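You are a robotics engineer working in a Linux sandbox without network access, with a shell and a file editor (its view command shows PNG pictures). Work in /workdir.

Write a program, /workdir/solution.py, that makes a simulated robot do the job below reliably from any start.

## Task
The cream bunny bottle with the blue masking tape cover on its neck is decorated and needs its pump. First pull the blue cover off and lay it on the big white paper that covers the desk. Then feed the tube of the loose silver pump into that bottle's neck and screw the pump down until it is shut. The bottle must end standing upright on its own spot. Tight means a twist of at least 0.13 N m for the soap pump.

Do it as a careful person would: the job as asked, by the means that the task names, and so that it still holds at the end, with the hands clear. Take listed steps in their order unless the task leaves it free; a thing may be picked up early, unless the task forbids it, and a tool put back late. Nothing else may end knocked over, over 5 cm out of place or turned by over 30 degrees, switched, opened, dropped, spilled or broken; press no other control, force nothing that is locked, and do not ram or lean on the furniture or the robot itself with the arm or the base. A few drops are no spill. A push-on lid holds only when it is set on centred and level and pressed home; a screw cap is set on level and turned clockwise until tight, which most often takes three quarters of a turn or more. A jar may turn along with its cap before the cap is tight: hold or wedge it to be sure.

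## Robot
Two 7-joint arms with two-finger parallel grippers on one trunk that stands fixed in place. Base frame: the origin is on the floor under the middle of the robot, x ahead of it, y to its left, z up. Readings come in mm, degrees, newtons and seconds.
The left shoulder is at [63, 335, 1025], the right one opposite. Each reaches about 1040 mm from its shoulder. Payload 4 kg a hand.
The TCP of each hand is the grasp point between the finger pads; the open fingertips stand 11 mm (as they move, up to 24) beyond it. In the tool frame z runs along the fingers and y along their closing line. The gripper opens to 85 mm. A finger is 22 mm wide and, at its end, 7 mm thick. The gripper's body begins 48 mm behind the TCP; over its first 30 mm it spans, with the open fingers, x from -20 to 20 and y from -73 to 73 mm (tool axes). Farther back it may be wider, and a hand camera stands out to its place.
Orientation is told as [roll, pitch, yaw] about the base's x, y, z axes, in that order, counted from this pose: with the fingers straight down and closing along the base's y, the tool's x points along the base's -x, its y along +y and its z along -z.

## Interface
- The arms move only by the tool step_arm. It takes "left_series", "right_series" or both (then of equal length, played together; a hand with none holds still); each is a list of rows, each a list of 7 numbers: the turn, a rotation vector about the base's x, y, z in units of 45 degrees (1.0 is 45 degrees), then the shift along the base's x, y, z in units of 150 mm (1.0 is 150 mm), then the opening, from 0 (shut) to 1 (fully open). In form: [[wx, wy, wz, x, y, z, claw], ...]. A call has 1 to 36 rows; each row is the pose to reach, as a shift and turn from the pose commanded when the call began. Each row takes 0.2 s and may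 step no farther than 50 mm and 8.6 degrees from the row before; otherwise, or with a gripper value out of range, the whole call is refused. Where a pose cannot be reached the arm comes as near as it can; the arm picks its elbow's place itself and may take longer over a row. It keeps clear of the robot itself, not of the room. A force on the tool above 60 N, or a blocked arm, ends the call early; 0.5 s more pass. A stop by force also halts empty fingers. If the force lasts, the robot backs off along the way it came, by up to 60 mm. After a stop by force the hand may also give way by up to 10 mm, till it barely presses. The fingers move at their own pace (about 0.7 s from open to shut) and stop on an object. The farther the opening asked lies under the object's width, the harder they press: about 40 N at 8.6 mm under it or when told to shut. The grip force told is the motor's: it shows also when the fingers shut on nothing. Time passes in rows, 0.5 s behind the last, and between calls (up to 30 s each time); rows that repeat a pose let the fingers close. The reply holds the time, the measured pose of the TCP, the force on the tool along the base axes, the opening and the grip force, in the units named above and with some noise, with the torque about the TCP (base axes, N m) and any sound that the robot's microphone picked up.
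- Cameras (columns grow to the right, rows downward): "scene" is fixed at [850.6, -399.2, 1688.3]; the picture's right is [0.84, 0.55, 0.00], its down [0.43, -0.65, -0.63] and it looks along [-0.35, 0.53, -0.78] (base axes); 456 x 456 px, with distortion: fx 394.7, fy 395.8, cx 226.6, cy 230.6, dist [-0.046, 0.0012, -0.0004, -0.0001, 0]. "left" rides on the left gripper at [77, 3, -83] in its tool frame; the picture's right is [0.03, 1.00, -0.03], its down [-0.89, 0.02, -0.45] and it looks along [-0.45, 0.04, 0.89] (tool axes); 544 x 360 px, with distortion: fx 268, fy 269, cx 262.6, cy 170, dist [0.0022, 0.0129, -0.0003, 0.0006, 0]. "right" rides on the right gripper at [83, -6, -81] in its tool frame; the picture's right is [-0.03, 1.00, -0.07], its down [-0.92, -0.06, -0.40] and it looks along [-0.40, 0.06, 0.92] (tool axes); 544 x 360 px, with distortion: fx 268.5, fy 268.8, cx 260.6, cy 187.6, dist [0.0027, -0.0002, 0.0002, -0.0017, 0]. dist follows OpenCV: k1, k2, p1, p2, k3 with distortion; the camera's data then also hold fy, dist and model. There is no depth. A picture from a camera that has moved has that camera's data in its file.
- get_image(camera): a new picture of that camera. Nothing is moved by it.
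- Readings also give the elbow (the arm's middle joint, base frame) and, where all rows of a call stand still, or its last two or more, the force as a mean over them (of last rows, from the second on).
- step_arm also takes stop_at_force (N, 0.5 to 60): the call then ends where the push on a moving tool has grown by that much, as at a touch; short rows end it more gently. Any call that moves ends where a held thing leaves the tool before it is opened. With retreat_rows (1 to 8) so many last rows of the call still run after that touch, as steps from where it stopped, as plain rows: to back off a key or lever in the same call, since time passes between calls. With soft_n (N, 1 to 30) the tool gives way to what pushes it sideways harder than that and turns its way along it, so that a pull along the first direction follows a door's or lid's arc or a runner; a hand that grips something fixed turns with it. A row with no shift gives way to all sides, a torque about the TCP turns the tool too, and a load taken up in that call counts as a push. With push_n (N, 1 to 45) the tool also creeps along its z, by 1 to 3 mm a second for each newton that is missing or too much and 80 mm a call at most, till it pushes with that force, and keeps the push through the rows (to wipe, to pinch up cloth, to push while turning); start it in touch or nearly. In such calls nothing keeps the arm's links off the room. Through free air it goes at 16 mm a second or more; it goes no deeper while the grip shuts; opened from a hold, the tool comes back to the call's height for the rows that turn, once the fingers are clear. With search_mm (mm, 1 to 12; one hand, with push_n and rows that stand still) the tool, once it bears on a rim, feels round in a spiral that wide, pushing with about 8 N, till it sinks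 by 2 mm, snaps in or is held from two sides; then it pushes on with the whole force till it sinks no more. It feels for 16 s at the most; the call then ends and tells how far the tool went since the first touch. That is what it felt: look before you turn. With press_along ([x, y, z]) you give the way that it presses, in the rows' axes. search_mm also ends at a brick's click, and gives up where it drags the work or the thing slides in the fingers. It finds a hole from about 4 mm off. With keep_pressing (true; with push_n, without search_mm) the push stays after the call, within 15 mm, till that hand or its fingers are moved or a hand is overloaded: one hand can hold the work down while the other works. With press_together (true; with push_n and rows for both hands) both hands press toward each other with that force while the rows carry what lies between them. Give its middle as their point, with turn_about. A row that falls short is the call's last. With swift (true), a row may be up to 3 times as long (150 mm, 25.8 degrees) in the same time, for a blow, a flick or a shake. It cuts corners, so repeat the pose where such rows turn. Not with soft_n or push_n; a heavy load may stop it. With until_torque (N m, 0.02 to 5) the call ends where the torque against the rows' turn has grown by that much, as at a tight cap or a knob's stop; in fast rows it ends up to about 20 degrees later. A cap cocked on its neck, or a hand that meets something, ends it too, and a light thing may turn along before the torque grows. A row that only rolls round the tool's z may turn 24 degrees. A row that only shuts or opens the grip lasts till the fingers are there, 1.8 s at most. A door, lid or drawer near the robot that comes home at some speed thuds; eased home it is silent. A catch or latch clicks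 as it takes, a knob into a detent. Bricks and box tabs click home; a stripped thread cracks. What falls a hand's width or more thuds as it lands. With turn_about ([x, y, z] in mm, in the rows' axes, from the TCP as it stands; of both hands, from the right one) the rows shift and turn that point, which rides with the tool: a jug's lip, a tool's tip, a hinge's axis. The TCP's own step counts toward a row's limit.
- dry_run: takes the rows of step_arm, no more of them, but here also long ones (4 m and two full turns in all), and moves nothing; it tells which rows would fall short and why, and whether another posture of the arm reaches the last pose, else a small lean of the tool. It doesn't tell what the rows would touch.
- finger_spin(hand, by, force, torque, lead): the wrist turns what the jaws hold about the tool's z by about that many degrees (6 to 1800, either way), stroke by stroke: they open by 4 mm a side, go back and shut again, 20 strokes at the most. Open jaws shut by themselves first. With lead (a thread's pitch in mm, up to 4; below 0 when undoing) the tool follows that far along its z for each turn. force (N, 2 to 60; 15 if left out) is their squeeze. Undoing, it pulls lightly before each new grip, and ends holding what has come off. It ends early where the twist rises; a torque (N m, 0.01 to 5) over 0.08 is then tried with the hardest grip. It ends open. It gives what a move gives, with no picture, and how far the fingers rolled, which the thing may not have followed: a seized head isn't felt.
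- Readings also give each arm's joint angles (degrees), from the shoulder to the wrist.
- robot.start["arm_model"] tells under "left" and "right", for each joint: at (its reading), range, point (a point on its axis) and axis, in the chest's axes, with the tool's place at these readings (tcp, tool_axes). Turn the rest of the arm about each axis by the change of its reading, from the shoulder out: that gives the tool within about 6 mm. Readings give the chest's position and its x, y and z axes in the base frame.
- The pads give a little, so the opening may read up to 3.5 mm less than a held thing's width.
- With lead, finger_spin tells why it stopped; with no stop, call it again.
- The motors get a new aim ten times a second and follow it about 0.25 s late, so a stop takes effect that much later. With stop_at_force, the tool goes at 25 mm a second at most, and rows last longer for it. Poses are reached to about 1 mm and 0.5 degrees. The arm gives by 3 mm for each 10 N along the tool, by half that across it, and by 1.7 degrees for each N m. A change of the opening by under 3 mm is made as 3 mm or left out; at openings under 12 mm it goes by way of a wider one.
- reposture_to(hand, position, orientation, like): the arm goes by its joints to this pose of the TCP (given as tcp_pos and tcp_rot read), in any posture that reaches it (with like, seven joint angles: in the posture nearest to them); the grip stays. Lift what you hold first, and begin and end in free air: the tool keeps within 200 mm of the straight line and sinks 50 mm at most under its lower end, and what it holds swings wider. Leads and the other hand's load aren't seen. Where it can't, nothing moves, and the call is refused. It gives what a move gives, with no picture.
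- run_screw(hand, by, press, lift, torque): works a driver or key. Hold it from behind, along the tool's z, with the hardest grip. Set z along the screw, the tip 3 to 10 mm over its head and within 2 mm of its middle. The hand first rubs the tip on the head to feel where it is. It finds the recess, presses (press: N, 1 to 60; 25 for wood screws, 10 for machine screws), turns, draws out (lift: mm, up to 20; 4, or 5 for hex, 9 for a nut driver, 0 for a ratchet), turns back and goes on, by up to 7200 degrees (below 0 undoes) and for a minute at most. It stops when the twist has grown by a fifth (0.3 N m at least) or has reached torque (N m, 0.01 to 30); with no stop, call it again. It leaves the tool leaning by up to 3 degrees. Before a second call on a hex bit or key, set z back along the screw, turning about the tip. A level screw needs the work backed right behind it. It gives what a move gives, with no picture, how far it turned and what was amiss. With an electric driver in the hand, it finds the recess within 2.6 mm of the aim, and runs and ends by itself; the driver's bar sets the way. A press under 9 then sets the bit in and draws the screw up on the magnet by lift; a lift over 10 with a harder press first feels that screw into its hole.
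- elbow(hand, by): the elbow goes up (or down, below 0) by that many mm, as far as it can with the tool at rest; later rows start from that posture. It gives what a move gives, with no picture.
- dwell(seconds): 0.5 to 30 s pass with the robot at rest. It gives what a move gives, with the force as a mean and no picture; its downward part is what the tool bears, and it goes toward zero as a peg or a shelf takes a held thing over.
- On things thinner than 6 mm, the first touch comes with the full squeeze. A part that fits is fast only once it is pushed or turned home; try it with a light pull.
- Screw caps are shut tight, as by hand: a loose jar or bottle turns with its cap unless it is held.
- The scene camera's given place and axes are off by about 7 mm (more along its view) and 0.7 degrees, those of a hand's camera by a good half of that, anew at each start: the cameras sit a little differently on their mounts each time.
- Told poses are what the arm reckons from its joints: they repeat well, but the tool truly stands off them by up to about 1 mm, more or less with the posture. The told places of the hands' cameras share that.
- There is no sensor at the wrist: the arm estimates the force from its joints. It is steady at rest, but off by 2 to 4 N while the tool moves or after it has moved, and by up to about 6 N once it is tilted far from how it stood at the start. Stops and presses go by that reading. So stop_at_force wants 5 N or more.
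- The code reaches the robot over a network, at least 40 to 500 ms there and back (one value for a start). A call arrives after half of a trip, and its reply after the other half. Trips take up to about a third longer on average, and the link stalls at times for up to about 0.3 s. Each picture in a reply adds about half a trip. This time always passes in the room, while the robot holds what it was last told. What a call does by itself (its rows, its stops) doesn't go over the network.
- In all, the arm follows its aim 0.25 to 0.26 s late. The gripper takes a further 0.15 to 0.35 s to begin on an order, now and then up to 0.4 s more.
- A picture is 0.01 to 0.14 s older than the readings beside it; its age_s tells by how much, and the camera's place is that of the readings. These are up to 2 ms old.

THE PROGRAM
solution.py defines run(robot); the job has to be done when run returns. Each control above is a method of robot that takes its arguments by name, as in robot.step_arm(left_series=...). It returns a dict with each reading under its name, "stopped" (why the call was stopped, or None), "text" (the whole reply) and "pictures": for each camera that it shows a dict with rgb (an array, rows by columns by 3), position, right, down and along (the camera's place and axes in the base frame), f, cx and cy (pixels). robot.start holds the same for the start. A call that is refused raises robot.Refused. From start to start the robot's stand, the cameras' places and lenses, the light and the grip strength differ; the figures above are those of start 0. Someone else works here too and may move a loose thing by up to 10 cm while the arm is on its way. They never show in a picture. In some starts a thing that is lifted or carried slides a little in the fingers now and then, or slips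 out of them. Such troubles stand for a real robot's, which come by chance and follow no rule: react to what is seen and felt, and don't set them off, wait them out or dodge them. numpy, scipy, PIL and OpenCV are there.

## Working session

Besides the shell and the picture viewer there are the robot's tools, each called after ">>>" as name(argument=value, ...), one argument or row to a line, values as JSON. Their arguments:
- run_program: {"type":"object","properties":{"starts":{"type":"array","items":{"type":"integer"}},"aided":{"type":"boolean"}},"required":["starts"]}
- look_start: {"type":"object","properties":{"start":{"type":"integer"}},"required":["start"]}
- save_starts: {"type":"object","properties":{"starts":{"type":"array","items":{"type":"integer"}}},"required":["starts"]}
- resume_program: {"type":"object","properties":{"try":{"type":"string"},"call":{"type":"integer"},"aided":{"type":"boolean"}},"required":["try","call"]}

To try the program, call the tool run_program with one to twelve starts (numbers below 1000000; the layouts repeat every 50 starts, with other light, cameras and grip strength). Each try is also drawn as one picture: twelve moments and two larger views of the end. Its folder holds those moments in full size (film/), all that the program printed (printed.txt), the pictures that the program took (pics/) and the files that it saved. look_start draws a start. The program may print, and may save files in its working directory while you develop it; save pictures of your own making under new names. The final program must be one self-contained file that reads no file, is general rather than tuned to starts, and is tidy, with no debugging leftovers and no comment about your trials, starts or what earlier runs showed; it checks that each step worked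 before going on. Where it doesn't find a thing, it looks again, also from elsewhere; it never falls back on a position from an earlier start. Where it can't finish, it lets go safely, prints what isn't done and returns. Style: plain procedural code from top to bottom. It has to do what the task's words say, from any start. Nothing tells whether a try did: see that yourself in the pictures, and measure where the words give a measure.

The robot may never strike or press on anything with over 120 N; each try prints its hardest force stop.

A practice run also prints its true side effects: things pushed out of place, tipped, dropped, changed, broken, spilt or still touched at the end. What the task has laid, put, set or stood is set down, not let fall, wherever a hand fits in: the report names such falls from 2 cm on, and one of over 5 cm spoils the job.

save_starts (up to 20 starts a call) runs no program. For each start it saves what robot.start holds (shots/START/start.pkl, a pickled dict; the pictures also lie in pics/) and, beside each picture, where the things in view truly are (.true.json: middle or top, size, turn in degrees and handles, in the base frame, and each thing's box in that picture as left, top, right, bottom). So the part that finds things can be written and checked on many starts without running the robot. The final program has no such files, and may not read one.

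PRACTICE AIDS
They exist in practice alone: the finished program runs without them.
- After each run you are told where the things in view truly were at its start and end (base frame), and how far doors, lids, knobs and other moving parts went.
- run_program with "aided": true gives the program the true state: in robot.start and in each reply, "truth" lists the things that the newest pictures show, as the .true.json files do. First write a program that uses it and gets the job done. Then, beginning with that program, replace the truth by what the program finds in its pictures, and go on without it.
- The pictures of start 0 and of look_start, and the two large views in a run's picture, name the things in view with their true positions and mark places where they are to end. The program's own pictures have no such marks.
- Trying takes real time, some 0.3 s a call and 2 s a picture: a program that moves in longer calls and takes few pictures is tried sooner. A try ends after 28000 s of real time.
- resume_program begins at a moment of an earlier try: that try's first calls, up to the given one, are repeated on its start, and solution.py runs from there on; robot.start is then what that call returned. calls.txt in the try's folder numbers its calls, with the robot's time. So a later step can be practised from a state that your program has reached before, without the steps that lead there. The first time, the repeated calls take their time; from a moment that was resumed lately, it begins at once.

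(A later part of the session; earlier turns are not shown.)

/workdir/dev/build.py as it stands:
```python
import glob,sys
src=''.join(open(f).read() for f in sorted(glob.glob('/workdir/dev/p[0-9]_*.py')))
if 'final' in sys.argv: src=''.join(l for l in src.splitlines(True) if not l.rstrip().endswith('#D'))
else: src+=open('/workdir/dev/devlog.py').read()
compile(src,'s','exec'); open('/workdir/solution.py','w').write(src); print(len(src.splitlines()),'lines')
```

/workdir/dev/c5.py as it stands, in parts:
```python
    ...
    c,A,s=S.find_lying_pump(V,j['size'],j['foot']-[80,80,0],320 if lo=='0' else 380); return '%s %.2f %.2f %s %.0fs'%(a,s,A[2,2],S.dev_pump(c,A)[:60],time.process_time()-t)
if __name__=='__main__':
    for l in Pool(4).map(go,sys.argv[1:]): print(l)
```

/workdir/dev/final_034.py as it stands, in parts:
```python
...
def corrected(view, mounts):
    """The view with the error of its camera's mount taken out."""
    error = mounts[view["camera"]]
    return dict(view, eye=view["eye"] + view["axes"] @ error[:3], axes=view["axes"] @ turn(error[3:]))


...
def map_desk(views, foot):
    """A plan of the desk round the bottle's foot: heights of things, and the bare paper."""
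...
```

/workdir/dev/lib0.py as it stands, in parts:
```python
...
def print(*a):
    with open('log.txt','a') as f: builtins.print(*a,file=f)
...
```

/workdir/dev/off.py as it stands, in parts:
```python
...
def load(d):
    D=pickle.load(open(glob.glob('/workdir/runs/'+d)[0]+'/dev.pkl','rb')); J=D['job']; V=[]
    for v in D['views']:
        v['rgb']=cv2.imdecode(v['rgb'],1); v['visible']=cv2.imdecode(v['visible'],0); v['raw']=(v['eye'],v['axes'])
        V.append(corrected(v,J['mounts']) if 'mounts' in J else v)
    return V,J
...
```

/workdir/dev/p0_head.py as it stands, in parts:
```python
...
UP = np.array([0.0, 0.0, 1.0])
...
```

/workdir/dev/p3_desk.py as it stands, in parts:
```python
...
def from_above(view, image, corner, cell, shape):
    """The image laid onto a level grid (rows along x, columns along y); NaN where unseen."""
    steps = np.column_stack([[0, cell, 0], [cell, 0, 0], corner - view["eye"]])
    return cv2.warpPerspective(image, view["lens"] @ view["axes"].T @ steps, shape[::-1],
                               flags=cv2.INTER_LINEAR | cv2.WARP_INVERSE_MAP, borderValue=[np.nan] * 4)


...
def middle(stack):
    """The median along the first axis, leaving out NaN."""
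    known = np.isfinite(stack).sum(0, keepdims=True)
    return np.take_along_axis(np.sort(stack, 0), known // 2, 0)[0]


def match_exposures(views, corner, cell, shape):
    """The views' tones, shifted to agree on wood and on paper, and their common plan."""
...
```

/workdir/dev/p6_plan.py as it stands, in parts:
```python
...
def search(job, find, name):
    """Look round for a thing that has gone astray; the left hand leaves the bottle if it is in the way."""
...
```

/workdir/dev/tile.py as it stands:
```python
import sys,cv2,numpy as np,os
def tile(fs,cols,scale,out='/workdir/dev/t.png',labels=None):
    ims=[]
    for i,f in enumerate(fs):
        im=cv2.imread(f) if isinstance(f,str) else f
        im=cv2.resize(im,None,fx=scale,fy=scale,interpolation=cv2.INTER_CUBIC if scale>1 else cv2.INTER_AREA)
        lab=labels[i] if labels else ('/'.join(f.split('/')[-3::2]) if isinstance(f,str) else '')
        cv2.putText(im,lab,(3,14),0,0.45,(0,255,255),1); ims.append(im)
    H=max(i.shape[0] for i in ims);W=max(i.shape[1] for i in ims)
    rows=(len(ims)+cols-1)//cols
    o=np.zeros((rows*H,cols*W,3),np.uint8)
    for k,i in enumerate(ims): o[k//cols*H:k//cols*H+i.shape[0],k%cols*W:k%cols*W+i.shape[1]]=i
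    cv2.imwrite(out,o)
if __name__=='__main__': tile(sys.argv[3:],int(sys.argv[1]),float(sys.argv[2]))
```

View /workdir/dev/t.png

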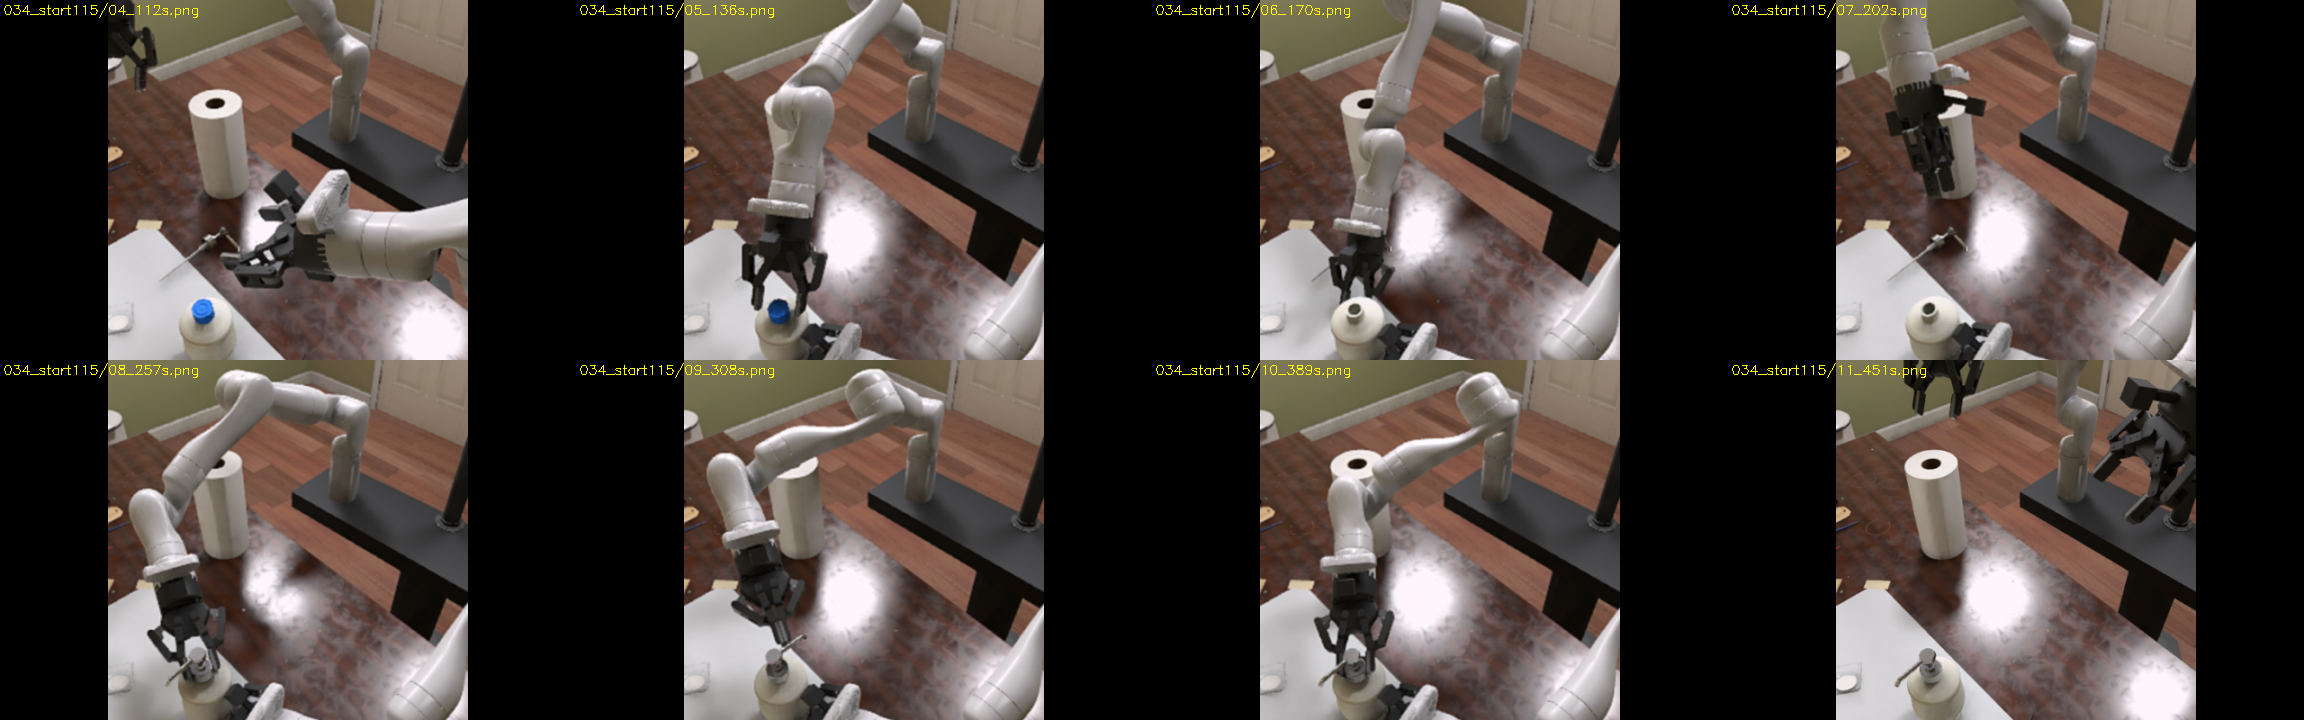

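```bash
cd /workdir; ls dev; cat dev/devlog.py | head -70; cat runs/034_start115/pics/014_right.json; ls shots | tr '\n' ' '; grep -l "kitchen" -r runs/*/printed.txt 2>/dev/null | head
```

```text
a1.py
a10.py
a11.py
a12.py
a2.py
a3.py
a4.py
a5.py
a6.py
a7.py
a8.py
a9.py
b1.py
b2.py
b3.py
b4.py
bak019
bak025
bak028
bak031
brief.sh
build.py
c1.py
c2.py
c3.py
c4.py
c5.py
cache
cam.py
clutter.png
clutter.py
devlog.py
e1.py
e2.py
e3.py
e4.py
e5.py
e6.py
e7.py
e8.py
e9.py
faults.py
final_026.py
final_031.py
final_034.py
h1.py
h2.py
h3.py
h4.py
h5.py
h6.py
h7.py
h8.py
jobs.py
kin.py
lib0.py
m0.png
m12.png
m24.png
m36.png
m48.png
mont.py
off.py
p0_head.py
p1_cam.py
p2_cover.py
p3_desk.py
p4_shape.py
p5_arms.py
p6_plan.py
p7_cover.py
p8_pump.py
p9_run.py
show.py
sub.py
sum.py
t.png
t2.png
tile.py


import sys, pickle, traceback, time
DEV = {"truth": {}, "views": [], "t0": time.time()}
np.set_printoptions(precision=2, suppress=True, linewidth=250)
def log(*a):
    with open("log.txt", "a") as f: print(*[round(float(x), 2) if isinstance(x, (float, np.floating)) else x for x in a], file=f)
def dev_truth(r):
    t = r.get("truth") or []
    if isinstance(t, dict): t = t.get("things", [])
    for x in t: DEV["truth"][x["name"]] = x
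def dev_start(job): dev_truth(job["now"])
def dev_view(job, camera, reply, view):
    dev_truth(reply)
    log("  view", len(DEV["views"]), camera)
    DEV["views"].append(dict(view, rgb=cv2.imencode(".png", view["rgb"])[1], visible=cv2.imencode(".png", view["visible"])[1], truth=dict(DEV["truth"]), tool=pose(job, "right"), gap=gap(job, "right"), held=job.get("held"), where=traceback.extract_stack()[-3].name))
def dev_step(job, hands, like=None):
    r = job["now"]; dev_truth(r); T = DEV["truth"]
    for h in hands:
        p, R = pose(job, h)
        log("   ", h[0], r["t"], p - job.get("foot", 0), "az %.1f pt %.1f" % (bearing(R[:, 2]), -np.degrees(np.arcsin(R[2, 2]))), "F", r[h + "_force"], "M", r[h + "_wrist_torque"][2], "gap", r[h + "_finger_gap"], round(job["opening"][h], 1), r[h + "_gripper_force"], "q", np.round(r[h + "_joint angles"]).astype(int), "" if like is None else np.round(like).astype(int))
    for l in r["text"].split("\n"):
        if l and not l.startswith(("t:", "left_", "right_", "chest", "right joints allow", "left joints allow")): log("      !", l[:300])
def dev_size():
    return DEV["truth"]["soap dispenser bottle"]["size"][2] / 145
def dev_pump(c, A):
    T = DEV["truth"]
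    if "soap pump plunger" not in T or "soap pump" not in T: return ""
    a = -unit(T["soap pump plunger"]["axis"]); t = np.array(T["soap pump"]["centre"]) + 52.2 * dev_size() * a
    b = T["soap dispenser bottle"]
    return "| err %s axis err %s yaw %s tilt %s h %.1f pl %s btilt %s byaw %s" % (c - t, np.degrees(A[:, 2] - a), T["soap pump"]["yaw"], T["soap pump"]["tilt"], (t[2] - b["foot_top_z"][0]) / dev_size(), T["soap pump plunger"]["now"], b["tilt"], b["yaw"])
def dev_mouth(m):
    b = DEV["truth"].get("soap dispenser bottle")
    return "" if not b else "| err %s tilt %s" % (m - [*b["centre"][:2], b["centre"][2] + b["size"][2] / 2], b["tilt"])
def dev_survey(job, views):
    log("survey", job["foot"], job["size"], job["pump"][0] - job["foot"], dev_mouth(job["foot"] + 145 * job["size"] * UP), dev_pump(*job["pump"]), time.time() - DEV["t0"])
def dev_twist(job):
    out = []
    for _ in range(3):
        job["now"] = job["robot"].dwell(seconds=0.5); out.append([twist(job, h) for h in HANDS])
    log("    twist L,R", np.array(out).T.ravel(), job["now"]["left_force"], job["now"]["right_force"])
def dev_crash():
    print(traceback.format_exc()[-600:])
def dev_end(job):
    log("end", job["now"]["t"], time.time() - DEV["t0"])
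    pickle.dump({"views": DEV["views"], "job": {k: v for k, v in job.items() if k not in ("robot", "space", "now")}}, open("dev.pkl", "wb"))
def load_job(robot, d):
    job = pickle.load(open('/workdir/runs/%s/dev.pkl' % d, 'rb'))['job']
    job.update(robot=robot, now=robot.dwell(seconds=0.5)); job["space"] = free_space(job)
    job["opening"] = {h: 0 if job["now"][h + "_gripper_force"] > 5 else gap(job, h) for h in HANDS}
    return job
def dev_pull(job, lead, bottom):
    T = DEV["truth"]; c = T.get("masking tape cover"); b = T.get("soap dispenser bottle")
    if c and b: log("pull", job["now"]["t"], "lead", lead, "hand", pose(job, "right")[0][2] - bottom, "F", job["now"]["right_force"][2], job["now"]["left_force"][2], "grip", job["now"]["right_gripper_force"], "cover", c["centre"][2] - on_bottle(job, COVER_MIDDLE)[2], c["tilt"], "bottle", b["centre"][2] - b["size"][2] / 2 - job["foot"][2], b["tilt"])
{"position": [548.3, -285.7, 1355.0], "right": [0.1991, -0.9799, 0.0142], "down": [-0.8714, -0.1836, -0.4548], "along": [0.4483, 0.0782, -0.8905], "f": 279.1, "cx": 265.5, "cy": 185.7, "fy": 278.9, "dist": [-0.0018, -0.0161, -0.0013, -0.001, 0], "model": "radial", "age_s": 0.087}0 1 10 101 1010 11 110 12 13 14 15 16 17 18 19 2 20 21 22 23 24 25 26 27 28 29 3 30 31 32 33 34 35 36 37 38 39 4 40 41 42 43 44 45 46 47 48 49 5 50 51 6 60 7 8 9 runs/005_start1/printed.txt
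```

```bash
cd /workdir && cat dev/jobs.py | head -30; cat > dev/k1.py <<'E'
import pickle,glob,numpy as np,sys,re
sys.path.insert(0,'/workdir/dev')
np.set_printoptions(precision=0,suppress=True,linewidth=200)
seen=set()
for f in sorted(glob.glob('/workdir/runs/*/dev.pkl'))[::-1]:
    st=int(re.search(r'start(\d+)',f).group(1))
    if st in seen: continue
    try: d=pickle.load(open(f,'rb'))
    except Exception as e: continue
    if 'job' not in d or 'stroke' not in d['job'] or not d['views']: continue
    seen.add(st)
    job=d['job']
    T=[v['truth'].get('kitchen roll') for v in d['views'] if v['truth'].get('kitchen roll')]
    if not T: continue
    a,b=T[0],T[-1]
    c=np.array(a['centre']); desk=job['desk']
    r=np.linalg.norm((desk['places']-c)[...,:2],axis=2)
    print(f.split('/')[3], 'rel',c-job['foot'],'size',a['size'],'moved %.1f %.1f'%(np.linalg.norm(np.array(b['centre'])-c), b['yaw']-a['yaw']),'stroke',job['stroke'],'map',np.percentile(desk['heights'][r<a['size'][0]/2],[10,50,90]))
E
python3 dev/k1.py
```

```text
exec(open('off.py').read())
def getjob(st,redo=False):
    f='/workdir/dev/cache/job_%s.pkl'%st
    if not redo and os.path.exists(f): J=pickle.load(open(f,'rb'))
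    else:
        if st.startswith('012'):
            V,T,M,_=survey('/workdir/runs/'+st.replace('_','_start')); z0=T['soap dispenser bottle']['foot_top_z'][0]; c=find_cover(V)
            J=dict(load('014_start1')[1]); J['foot']=np.array([*c[:2],z0]); J['size']=(c[2]-z0)/139
            J['pump']=find_lying_pump(V,J['size'],J['foot']-[80,80,0],320)[:2]
        else:
            V,J=load(st.replace('_','_start')); V=V[:17]; T=V[-1]['truth']
        J['desk']=map_desk(V,J['foot']); J['T']=T; pickle.dump(J,open(f,'wb'))
    J['space']=free_space(J); return J
033_start82 rel [-113. -354.  125.] size [121.0, 121.0, 248.0] moved 0.0 0.0 stroke (43.0, 22.0) map [194. 226. 258.]
033_start114 rel [-189.   18.  106.] size [104.0, 104.0, 213.0] moved 0.0 0.0 stroke (72.0, 51.0) map [194. 210. 210.]
032_start105 rel [175. 228. 111.] size [107.0, 107.0, 221.0] moved 0.0 0.0 stroke (78.0, 24.0) map [0. 0. 0.]
029_start72 rel [-271. -334.  111.] size [108.0, 108.0, 221.0] moved 0.0 0.0 stroke (36.0, 0.0) map [170. 202. 242.]
029_start56 rel [-192. -343.  109.] size [107.0, 107.0, 219.0] moved 0.0 0.0 stroke (35.0, 14.0) map [178. 194. 258.]
029_start14 rel [-188.   18.  107.] size [104.0, 104.0, 213.0] moved 0.0 0.0 stroke (73.0, 49.0) map [194. 210. 210.]
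028_start64 rel [-189.   19.  106.] size [104.0, 104.0, 213.0] moved 0.0 0.0 stroke (75.0, 51.0) map [210. 226. 234.]
025_start87 rel [ 38. 277. 120.] size [117.0, 117.0, 241.0] moved 12.0 -1.0 stroke (67.0, 13.0) map [0. 0. 0.]
025_start83 rel [-272. -326.  105.] size [104.0, 104.0, 214.0] moved 0.0 0.0 stroke (37.0, 16.0) map [0. 0. 0.]
022_start70 rel [ 107. -273.  112.] size [108.0, 108.0, 221.0] moved 0.0 0.0 stroke (67.0, 13.0) map [0. 0. 0.]
022_start68 rel [ 143. -230.  121.] size [117.0, 117.0, 241.0] moved 0.0 0.0 stroke (66.0, 12.0) map [0. 0. 0.]
022_start66 rel [ 54. 189. 107.] size [104.0, 104.0, 214.0] moved 0.0 0.0 stroke (65.0, 20.0) map [0. 0. 0.]
022_start65 rel [-323. -349.  123.] size [121.0, 121.0, 248.0] moved 0.0 0.0 stroke (64.0, 10.0) map [0. 0. 0.]
019_start90 rel [-240. -391.  118.] size [116.0, 116.0, 237.0] moved 0.0 0.0 stroke (46.0, 25.0) map [154. 242. 258.]
019_start55 rel [174. 230. 110.] size [107.0, 107.0, 221.0] moved 0.0 0.0 stroke (78.0, 27.0) map [0. 0. 0.]
019_start54 rel [ -31. -363.  110.] size [108.0, 108.0, 223.0] moved 0.0 0.0 stroke (58.0, 10.0) map [170. 202. 234.]
018_start40 rel [-241. -392.  116.] size [116.0, 116.0, 237.0] moved 0.0 0.0 stroke (76.0, 28.0) map [162. 242. 258.]
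018_start33 rel [-235.   15.  106.] size [104.0, 104.0, 214.0] moved 0.0 0.0 stroke (67.0, 34.0) map [218. 226. 234.]
018_start0 rel [184. 169. 123.] size [120.0, 120.0, 246.0] moved 0.0 0.0 stroke (65.0, 14.0) map [0. 0. 0.]
014_start1 rel [ 201. -274.  111.] size [108.0, 108.0, 222.0] moved 0.0 0.0 stroke (75.0, 21.0) map [  0.  82. 130.]
```

```bash
cd /workdir && python3 dev/build.py && tail -5 solution.py && grep -c FAULT solution.py
```

```text
1444 lines
    job["opening"] = {h: 0 if job["now"][h + "_gripper_force"] > 5 else gap(job, h) for h in HANDS}
    return job
def dev_pull(job, lead, bottom):
    T = DEV["truth"]; c = T.get("masking tape cover"); b = T.get("soap dispenser bottle")
    if c and b: log("pull", job["now"]["t"], "lead", lead, "hand", pose(job, "right")[0][2] - bottom, "F", job["now"]["right_force"][2], job["now"]["left_force"][2], "grip", job["now"]["right_gripper_force"], "cover", c["centre"][2] - on_bottle(job, COVER_MIDDLE)[2], c["tilt"], "bottle", b["centre"][2] - b["size"][2] / 2 - job["foot"][2], b["tilt"])
0
```

```bash
cd /workdir && cat dev/off.py; cat > dev/k2.py <<'E'
import pickle,glob,numpy as np,sys,re,cv2,warnings
warnings.simplefilter('ignore')
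exec(open('/workdir/dev/final_034.py').read())
np.set_printoptions(precision=0,suppress=True,linewidth=200)
def loadv(run):
    d=pickle.load(open('/workdir/runs/%s/dev.pkl'%run,'rb'))
    V=[dict(v,rgb=cv2.imdecode(v['rgb'],-1),visible=cv2.imdecode(v['visible'],-1)) for v in d['views'][:17]]
    T={}
    for v in d['views'][::-1]: T.update(v['truth'])
    return [corrected(v,d['job']['mounts']) for v in V],d['job'],T
if __name__=='__main__':
  ims=[]
  for run in sys.argv[1:]:
    V,J,T=loadv(run)
    desk=map_desk(V,J['foot']); a=T['kitchen roll']; c=np.array(a['centre'])
    r=np.linalg.norm((desk['places']-c)[...,:2],axis=2)
    print(run,c-J['foot'],a['size'],np.percentile(desk['heights'][r<a['size'][0]/2],[10,50,90]))
    im=cv2.applyColorMap((desk['heights']/275*255).astype(np.uint8),cv2.COLORMAP_JET)
    im=cv2.resize(im,None,fx=2,fy=2,interpolation=0)
    p=(c-desk['corner'])/2
    cv2.circle(im,(int(p[1]),int(p[0])),int(a['size'][0]/4),(255,255,255),1)
    im=im[::-1,::-1].copy(); cv2.putText(im,run,(3,12),0,0.4,(255,255,255)); ims.append(im)
  while len(ims)%3: ims.append(0*ims[0])
  cv2.imwrite('/workdir/dev/t.png',np.vstack([np.hstack(ims[i:i+3]) for i in range(0,len(ims),3)]))
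E
python3 dev/k2.py 033_start82 032_start105 029_start72 025_start87 025_start83 022_start70 022_start68 022_start66 022_start65
```

```text
import pickle,glob,time,sys,os
for f in sorted(glob.glob('/workdir/dev/p[0-9]_*.py')): exec(compile(open(f).read(),f,'exec'))
from tile import tile
np.set_printoptions(precision=2,suppress=True,linewidth=200)
def survey(d,recal=False):
    raw=pickle.load(open(d+'/views.pkl','rb')); T=raw[-1]['truth']
    V=[make_view(r['cam'],r,r.get('tool')) for r in raw]
    f='/workdir/dev/cache/'+d.split('/')[-1]+'.pkl'
    if recal or not os.path.exists(f): pickle.dump(calibrate(V),open(f,'wb'))
    M=pickle.load(open(f,'rb'))
    return [corrected(v,M) for v in V],T,M,V
def draw(v,rods,size,place,axes,zoom=3,half=60,col=(0,255,0)):
    rr=[(np.multiply(a, size), np.multiply(b, size), radius * size) for a, b, radius in rods]
    p,_=outline(rr,(v['eye']-place)@axes); px=project(v,place+p@axes.T); c=np.clip((px.min(0)+px.max(0))/2,0,[544,360])
    A=np.array([[zoom,0,(half-c[0])*zoom],[0,zoom,(half-c[1])*zoom]],float)
    im=cv2.warpAffine(v['rgb'][:,:,::-1].copy(),A,(int(2*half*zoom),)*2,flags=cv2.INTER_CUBIC)
    for q in px@A[:,:2].T+A[:,2]: cv2.circle(im,tuple(int(x) for x in np.rint(q)),1,col,-1)
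    return im
def true_pump(T):
    s=T['soap dispenser bottle']['size'][2]/145; a=-unit(T['soap pump plunger']['axis'])
    return np.array(T['soap pump']['centre'])+50*s*a,a
import json
def loadpic(f,M=None):
    j=json.load(open(f[:-4]+'.json')); j['rgb']=cv2.imread(f)[:,:,::-1].copy()
    cam=f[:-4].split('_')[-1]; v=make_view(cam,j)
    return corrected(v,M) if M else v
def load(d):
    D=pickle.load(open(glob.glob('/workdir/runs/'+d)[0]+'/dev.pkl','rb')); J=D['job']; V=[]
    for v in D['views']:
        v['rgb']=cv2.imdecode(v['rgb'],1); v['visible']=cv2.imdecode(v['visible'],0); v['raw']=(v['eye'],v['axes'])
        V.append(corrected(v,J['mounts']) if 'mounts' in J else v)
    return V,J
def mapim(J):
    D=J['desk']
    rgb=np.nan_to_num(np.exp(D['plan']@np.linalg.inv(np.float32([[1 / 3, 1, -1], [1 / 3, 0, 2], [1 / 3, -1, -1]])))-20).clip(0,255).astype(np.uint8)[:,:,::-1].copy()
    return np.vstack([rgb,cv2.applyColorMap((D['heights']/270*255).clip(0,255).astype(np.uint8),cv2.COLORMAP_JET)])
def true_pump(T):
    s=T['soap dispenser bottle']['size'][2]/145; a=-unit(T['soap pump plunger']['axis'])
    return np.array(T['soap pump']['centre'])+52.2*s*a,a
def log(*a): print(*a)
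033_start82 [-113. -354.  125.] [121.0, 121.0, 248.0] [194. 226. 258.]
032_start105 [175. 228. 111.] [107.0, 107.0, 221.0] [0. 0. 0.]
029_start72 [-271. -334.  111.] [108.0, 108.0, 221.0] [178. 210. 242.]
025_start87 [ 38. 277. 120.] [117.0, 117.0, 241.0] [0. 0. 0.]
025_start83 [-272. -326.  105.] [104.0, 104.0, 214.0] [0. 0. 0.]
022_start70 [ 107. -273.  112.] [108.0, 108.0, 221.0] [0. 0. 0.]
022_start68 [ 143. -230.  121.] [117.0, 117.0, 241.0] [0. 0. 0.]
022_start66 [ 54. 189. 107.] [104.0, 104.0, 214.0] [0. 0. 0.]
022_start65 [-323. -349.  123.] [121.0, 121.0, 248.0] [0. 0. 0.]
```

View /workdir/dev/t.png

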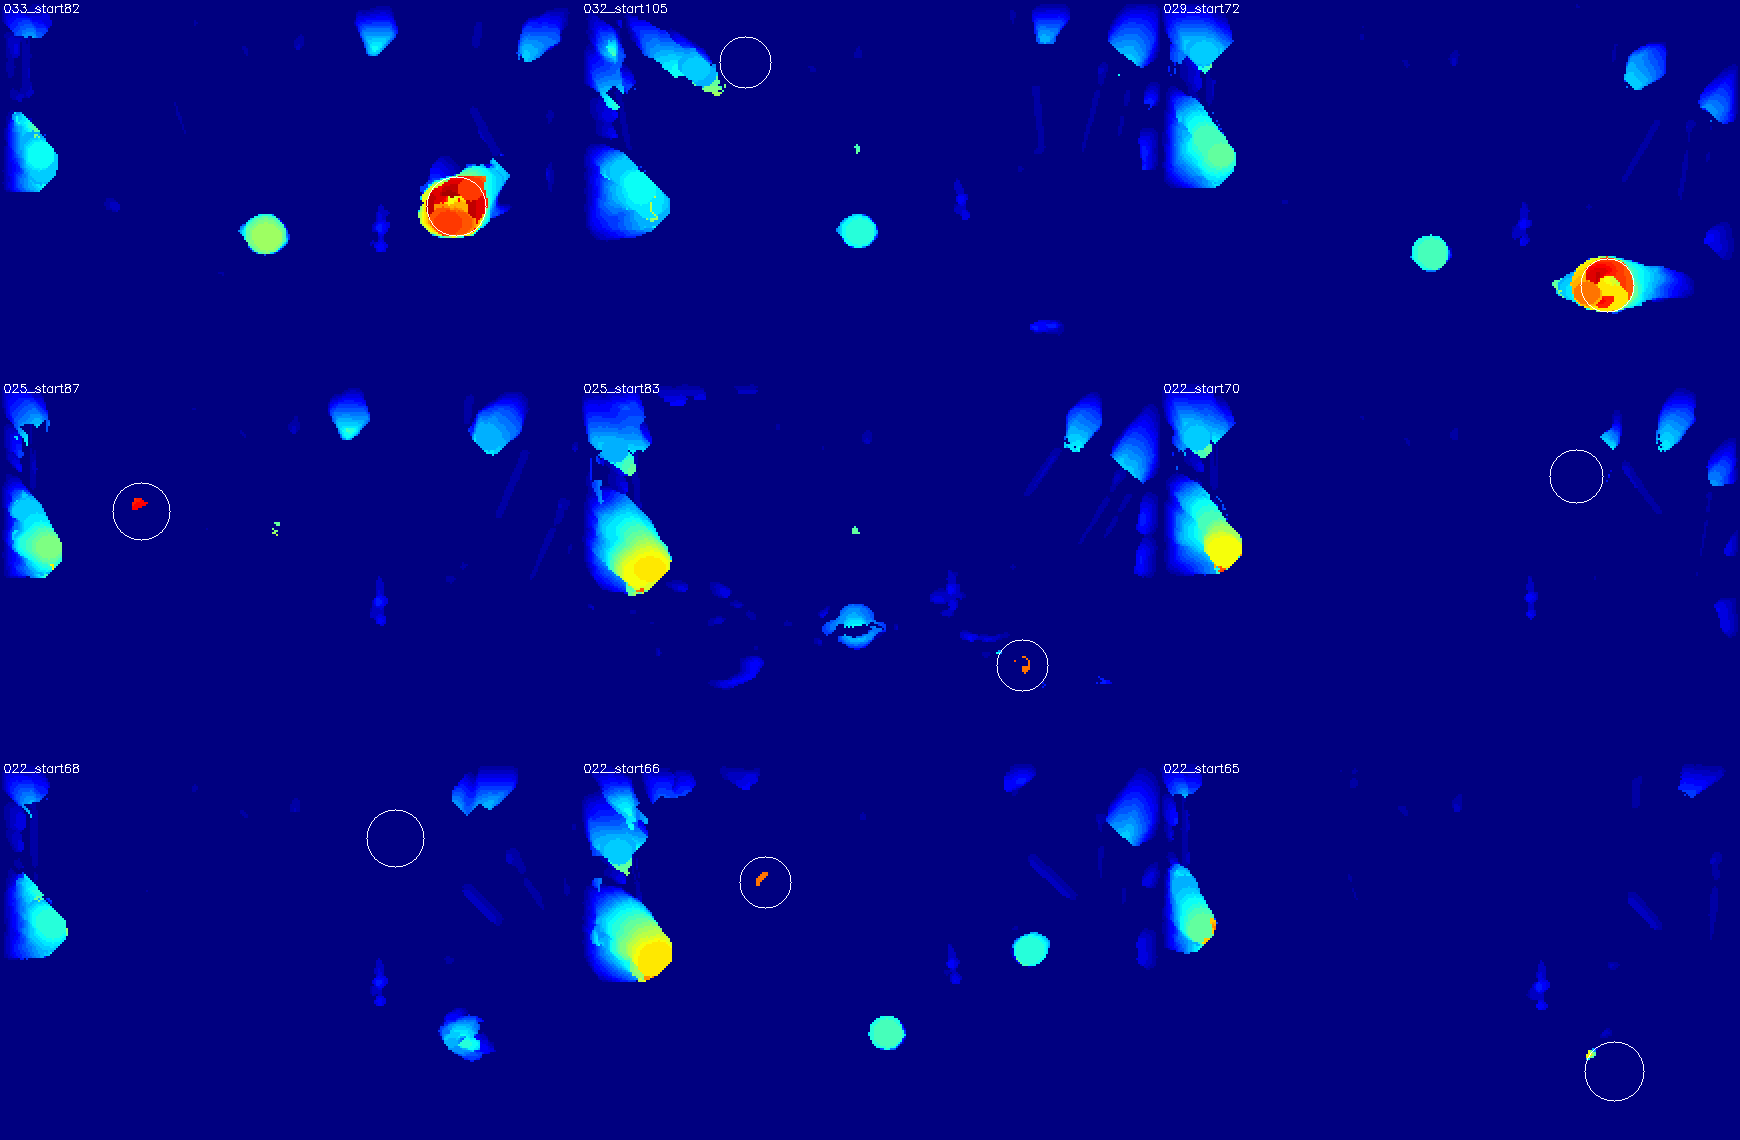

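```bash
cd /workdir && cat > dev/k3.py <<'E'
import sys; sys.path.insert(0,'/workdir/dev')
from k2 import *
rows=[]
for run in sys.argv[1:]:
    V,J,T=loadv(run); a=T['kitchen roll']; c=np.array(a['centre']); top=c+a['size'][2]/2*UP
    print(run,J['size'],np.array(a['size'])/J['size'])
    ims=[]
    for v in V:
        img=v['rgb'].astype(np.float32); img[v['visible']==0]=np.nan
        ims.append(np.nan_to_num(from_above(v,img,top-[110,110,0],2,(110,110)))[::-1,::-1,::-1].astype(np.uint8))
    rows.append(np.hstack(ims))
cv2.imwrite('/workdir/dev/t.png',np.vstack(rows))
E
python3 dev/k3.py 033_start82 032_start105 029_start72 025_start87 025_start83 022_start70 022_start68 022_start66 022_start65 033_start114
```

```text
033_start82 1.1196465526553367 [108. 108. 221.]
032_start105 0.9898527494008592 [108. 108. 223.]
029_start72 1.0050645912293907 [107. 107. 220.]
025_start87 1.0852227745939502 [108. 108. 222.]
025_start83 0.9631779804396973 [108. 108. 222.]
022_start70 0.9976893875667517 [108. 108. 222.]
022_start68 1.0814024662371162 [108. 108. 223.]
022_start66 0.9640553399012591 [108. 108. 222.]
022_start65 1.1180825162705759 [108. 108. 222.]
033_start114 0.9602545139600904 [108. 108. 222.]
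```

View /workdir/dev/t.png

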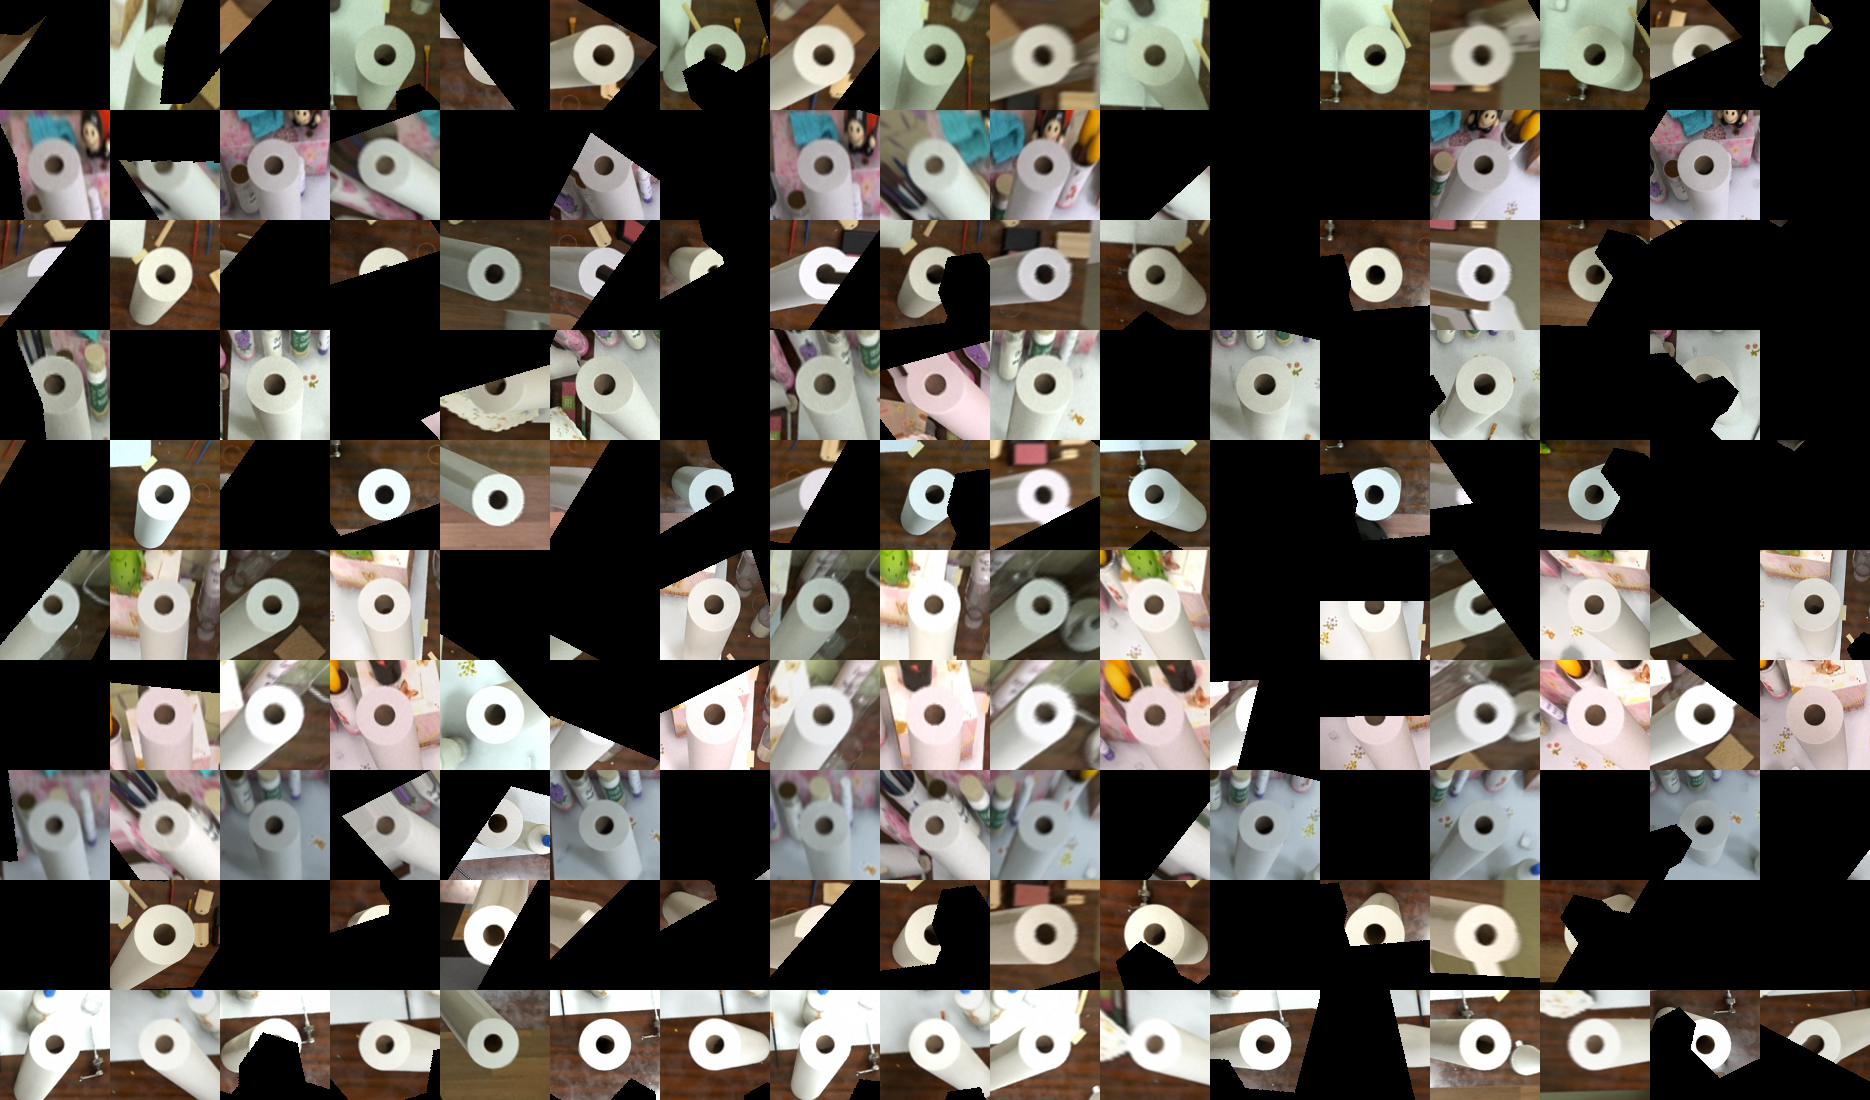

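```bash
cd /workdir && cat > dev/k4.py <<'E'
import sys; sys.path.insert(0,'/workdir/dev')
from k2 import *
from multiprocessing import Pool
def runs():
    seen={}
    for f in sorted(glob.glob('/workdir/runs/0[123]*/dev.pkl'))[::-1]:
        run=f.split('/')[3]; st=int(run.split('start')[1])
        if st in seen or int(run[:3])<18: continue
        try:
            d=pickle.load(open(f,'rb'))
            if 'desk' in d['job'] and len(d['views'])>=17 and d['views'][0]['where']=='first_look' and d['views'][5]['where']=='look_round' and d['views'][16]['truth']: seen[st]=run
        except Exception as e: pass
    return [seen[k] for k in sorted(seen)]
def one(run):
    V,J,T=loadv(run); s=J['size']
    desk=map_desk(V,J['foot']); out=[]
    for n,a in T.items():
        if 'centre' not in a or n.startswith(('soap','masking')): continue
        c=np.array(a['centre']); h=c[2]+a['size'][2]/2-J['foot'][2]
        r=np.linalg.norm((desk['places']-c)[...,:2],axis=2); m=r<min(a['size'][:2])/2
        if h>32 and m.any(): out.append((n,run,(c-J['foot'])[:2],a['size'],round(h),np.percentile(desk['heights'][m],[10,50,95])))
    cell=4; shape=desk['heights'].shape
    images,plan=match_exposures(V,desk['corner'],cell,shape)
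    st=np.array([from_above(v,im[...,0].copy(),desk['corner']+222*s*UP,cell,shape) for v,im in zip(V,images)])
    top=np.where(np.isfinite(st).sum(0)>=3,middle(st),np.nan)
    rr=np.linalg.norm(np.indices((31,31))-15,axis=0)*cell/s
    sc=ndimage.minimum_filter(np.nan_to_num(top),footprint=(rr>28)&(rr<46))-ndimage.maximum_filter(np.nan_to_num(top,nan=9),footprint=rr<13)
    k=np.unravel_index(sc.argmax(),shape); a=T.get('kitchen roll')
    return out,(run,round(float(sc.max()),2),(desk['places'][k]-J['foot'])[:2],None if not a else (np.array(a['centre'])-J['foot'])[:2])
if __name__=='__main__':
    R=runs(); pickle.dump(R,open('/workdir/dev/cache/runlist.pkl','wb'))
    res=Pool(4).map(one,R)
    for x in sorted([o for out,_ in res for o in out],key=lambda x:x[:2]):
        if x[5][1]<0.75*x[4]: print(*x)
    print(len([o for out,_ in res for o in out]))
    for _,x in sorted(res,key=lambda r:r[1][1])[::-1][:30]: print(*x)
    print([x for _,x in res if x[3] is not None and x[1]<0.3], len(res))
E
nproc; time python3 dev/k4.py
```

```text
2multiprocessing.pool.RemoteTraceback: 
"""
Traceback (most recent call last):
  File "/workdir/dev/k4.py", line 19, in one
    c=np.array(a['centre']); h=c[2]+a['size'][2]/2-J['foot'][2]
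                                    ~^^^^^^^^
KeyError: 'size'
"""

The above exception was the direct cause of the following exception:

Traceback (most recent call last):
  File "/workdir/dev/k4.py", line 32, in <module>
    res=Pool(4).map(one,R)
KeyError: 'size'

real	0m26.506s
user	0m48.168s
sys	0m1.842s
```

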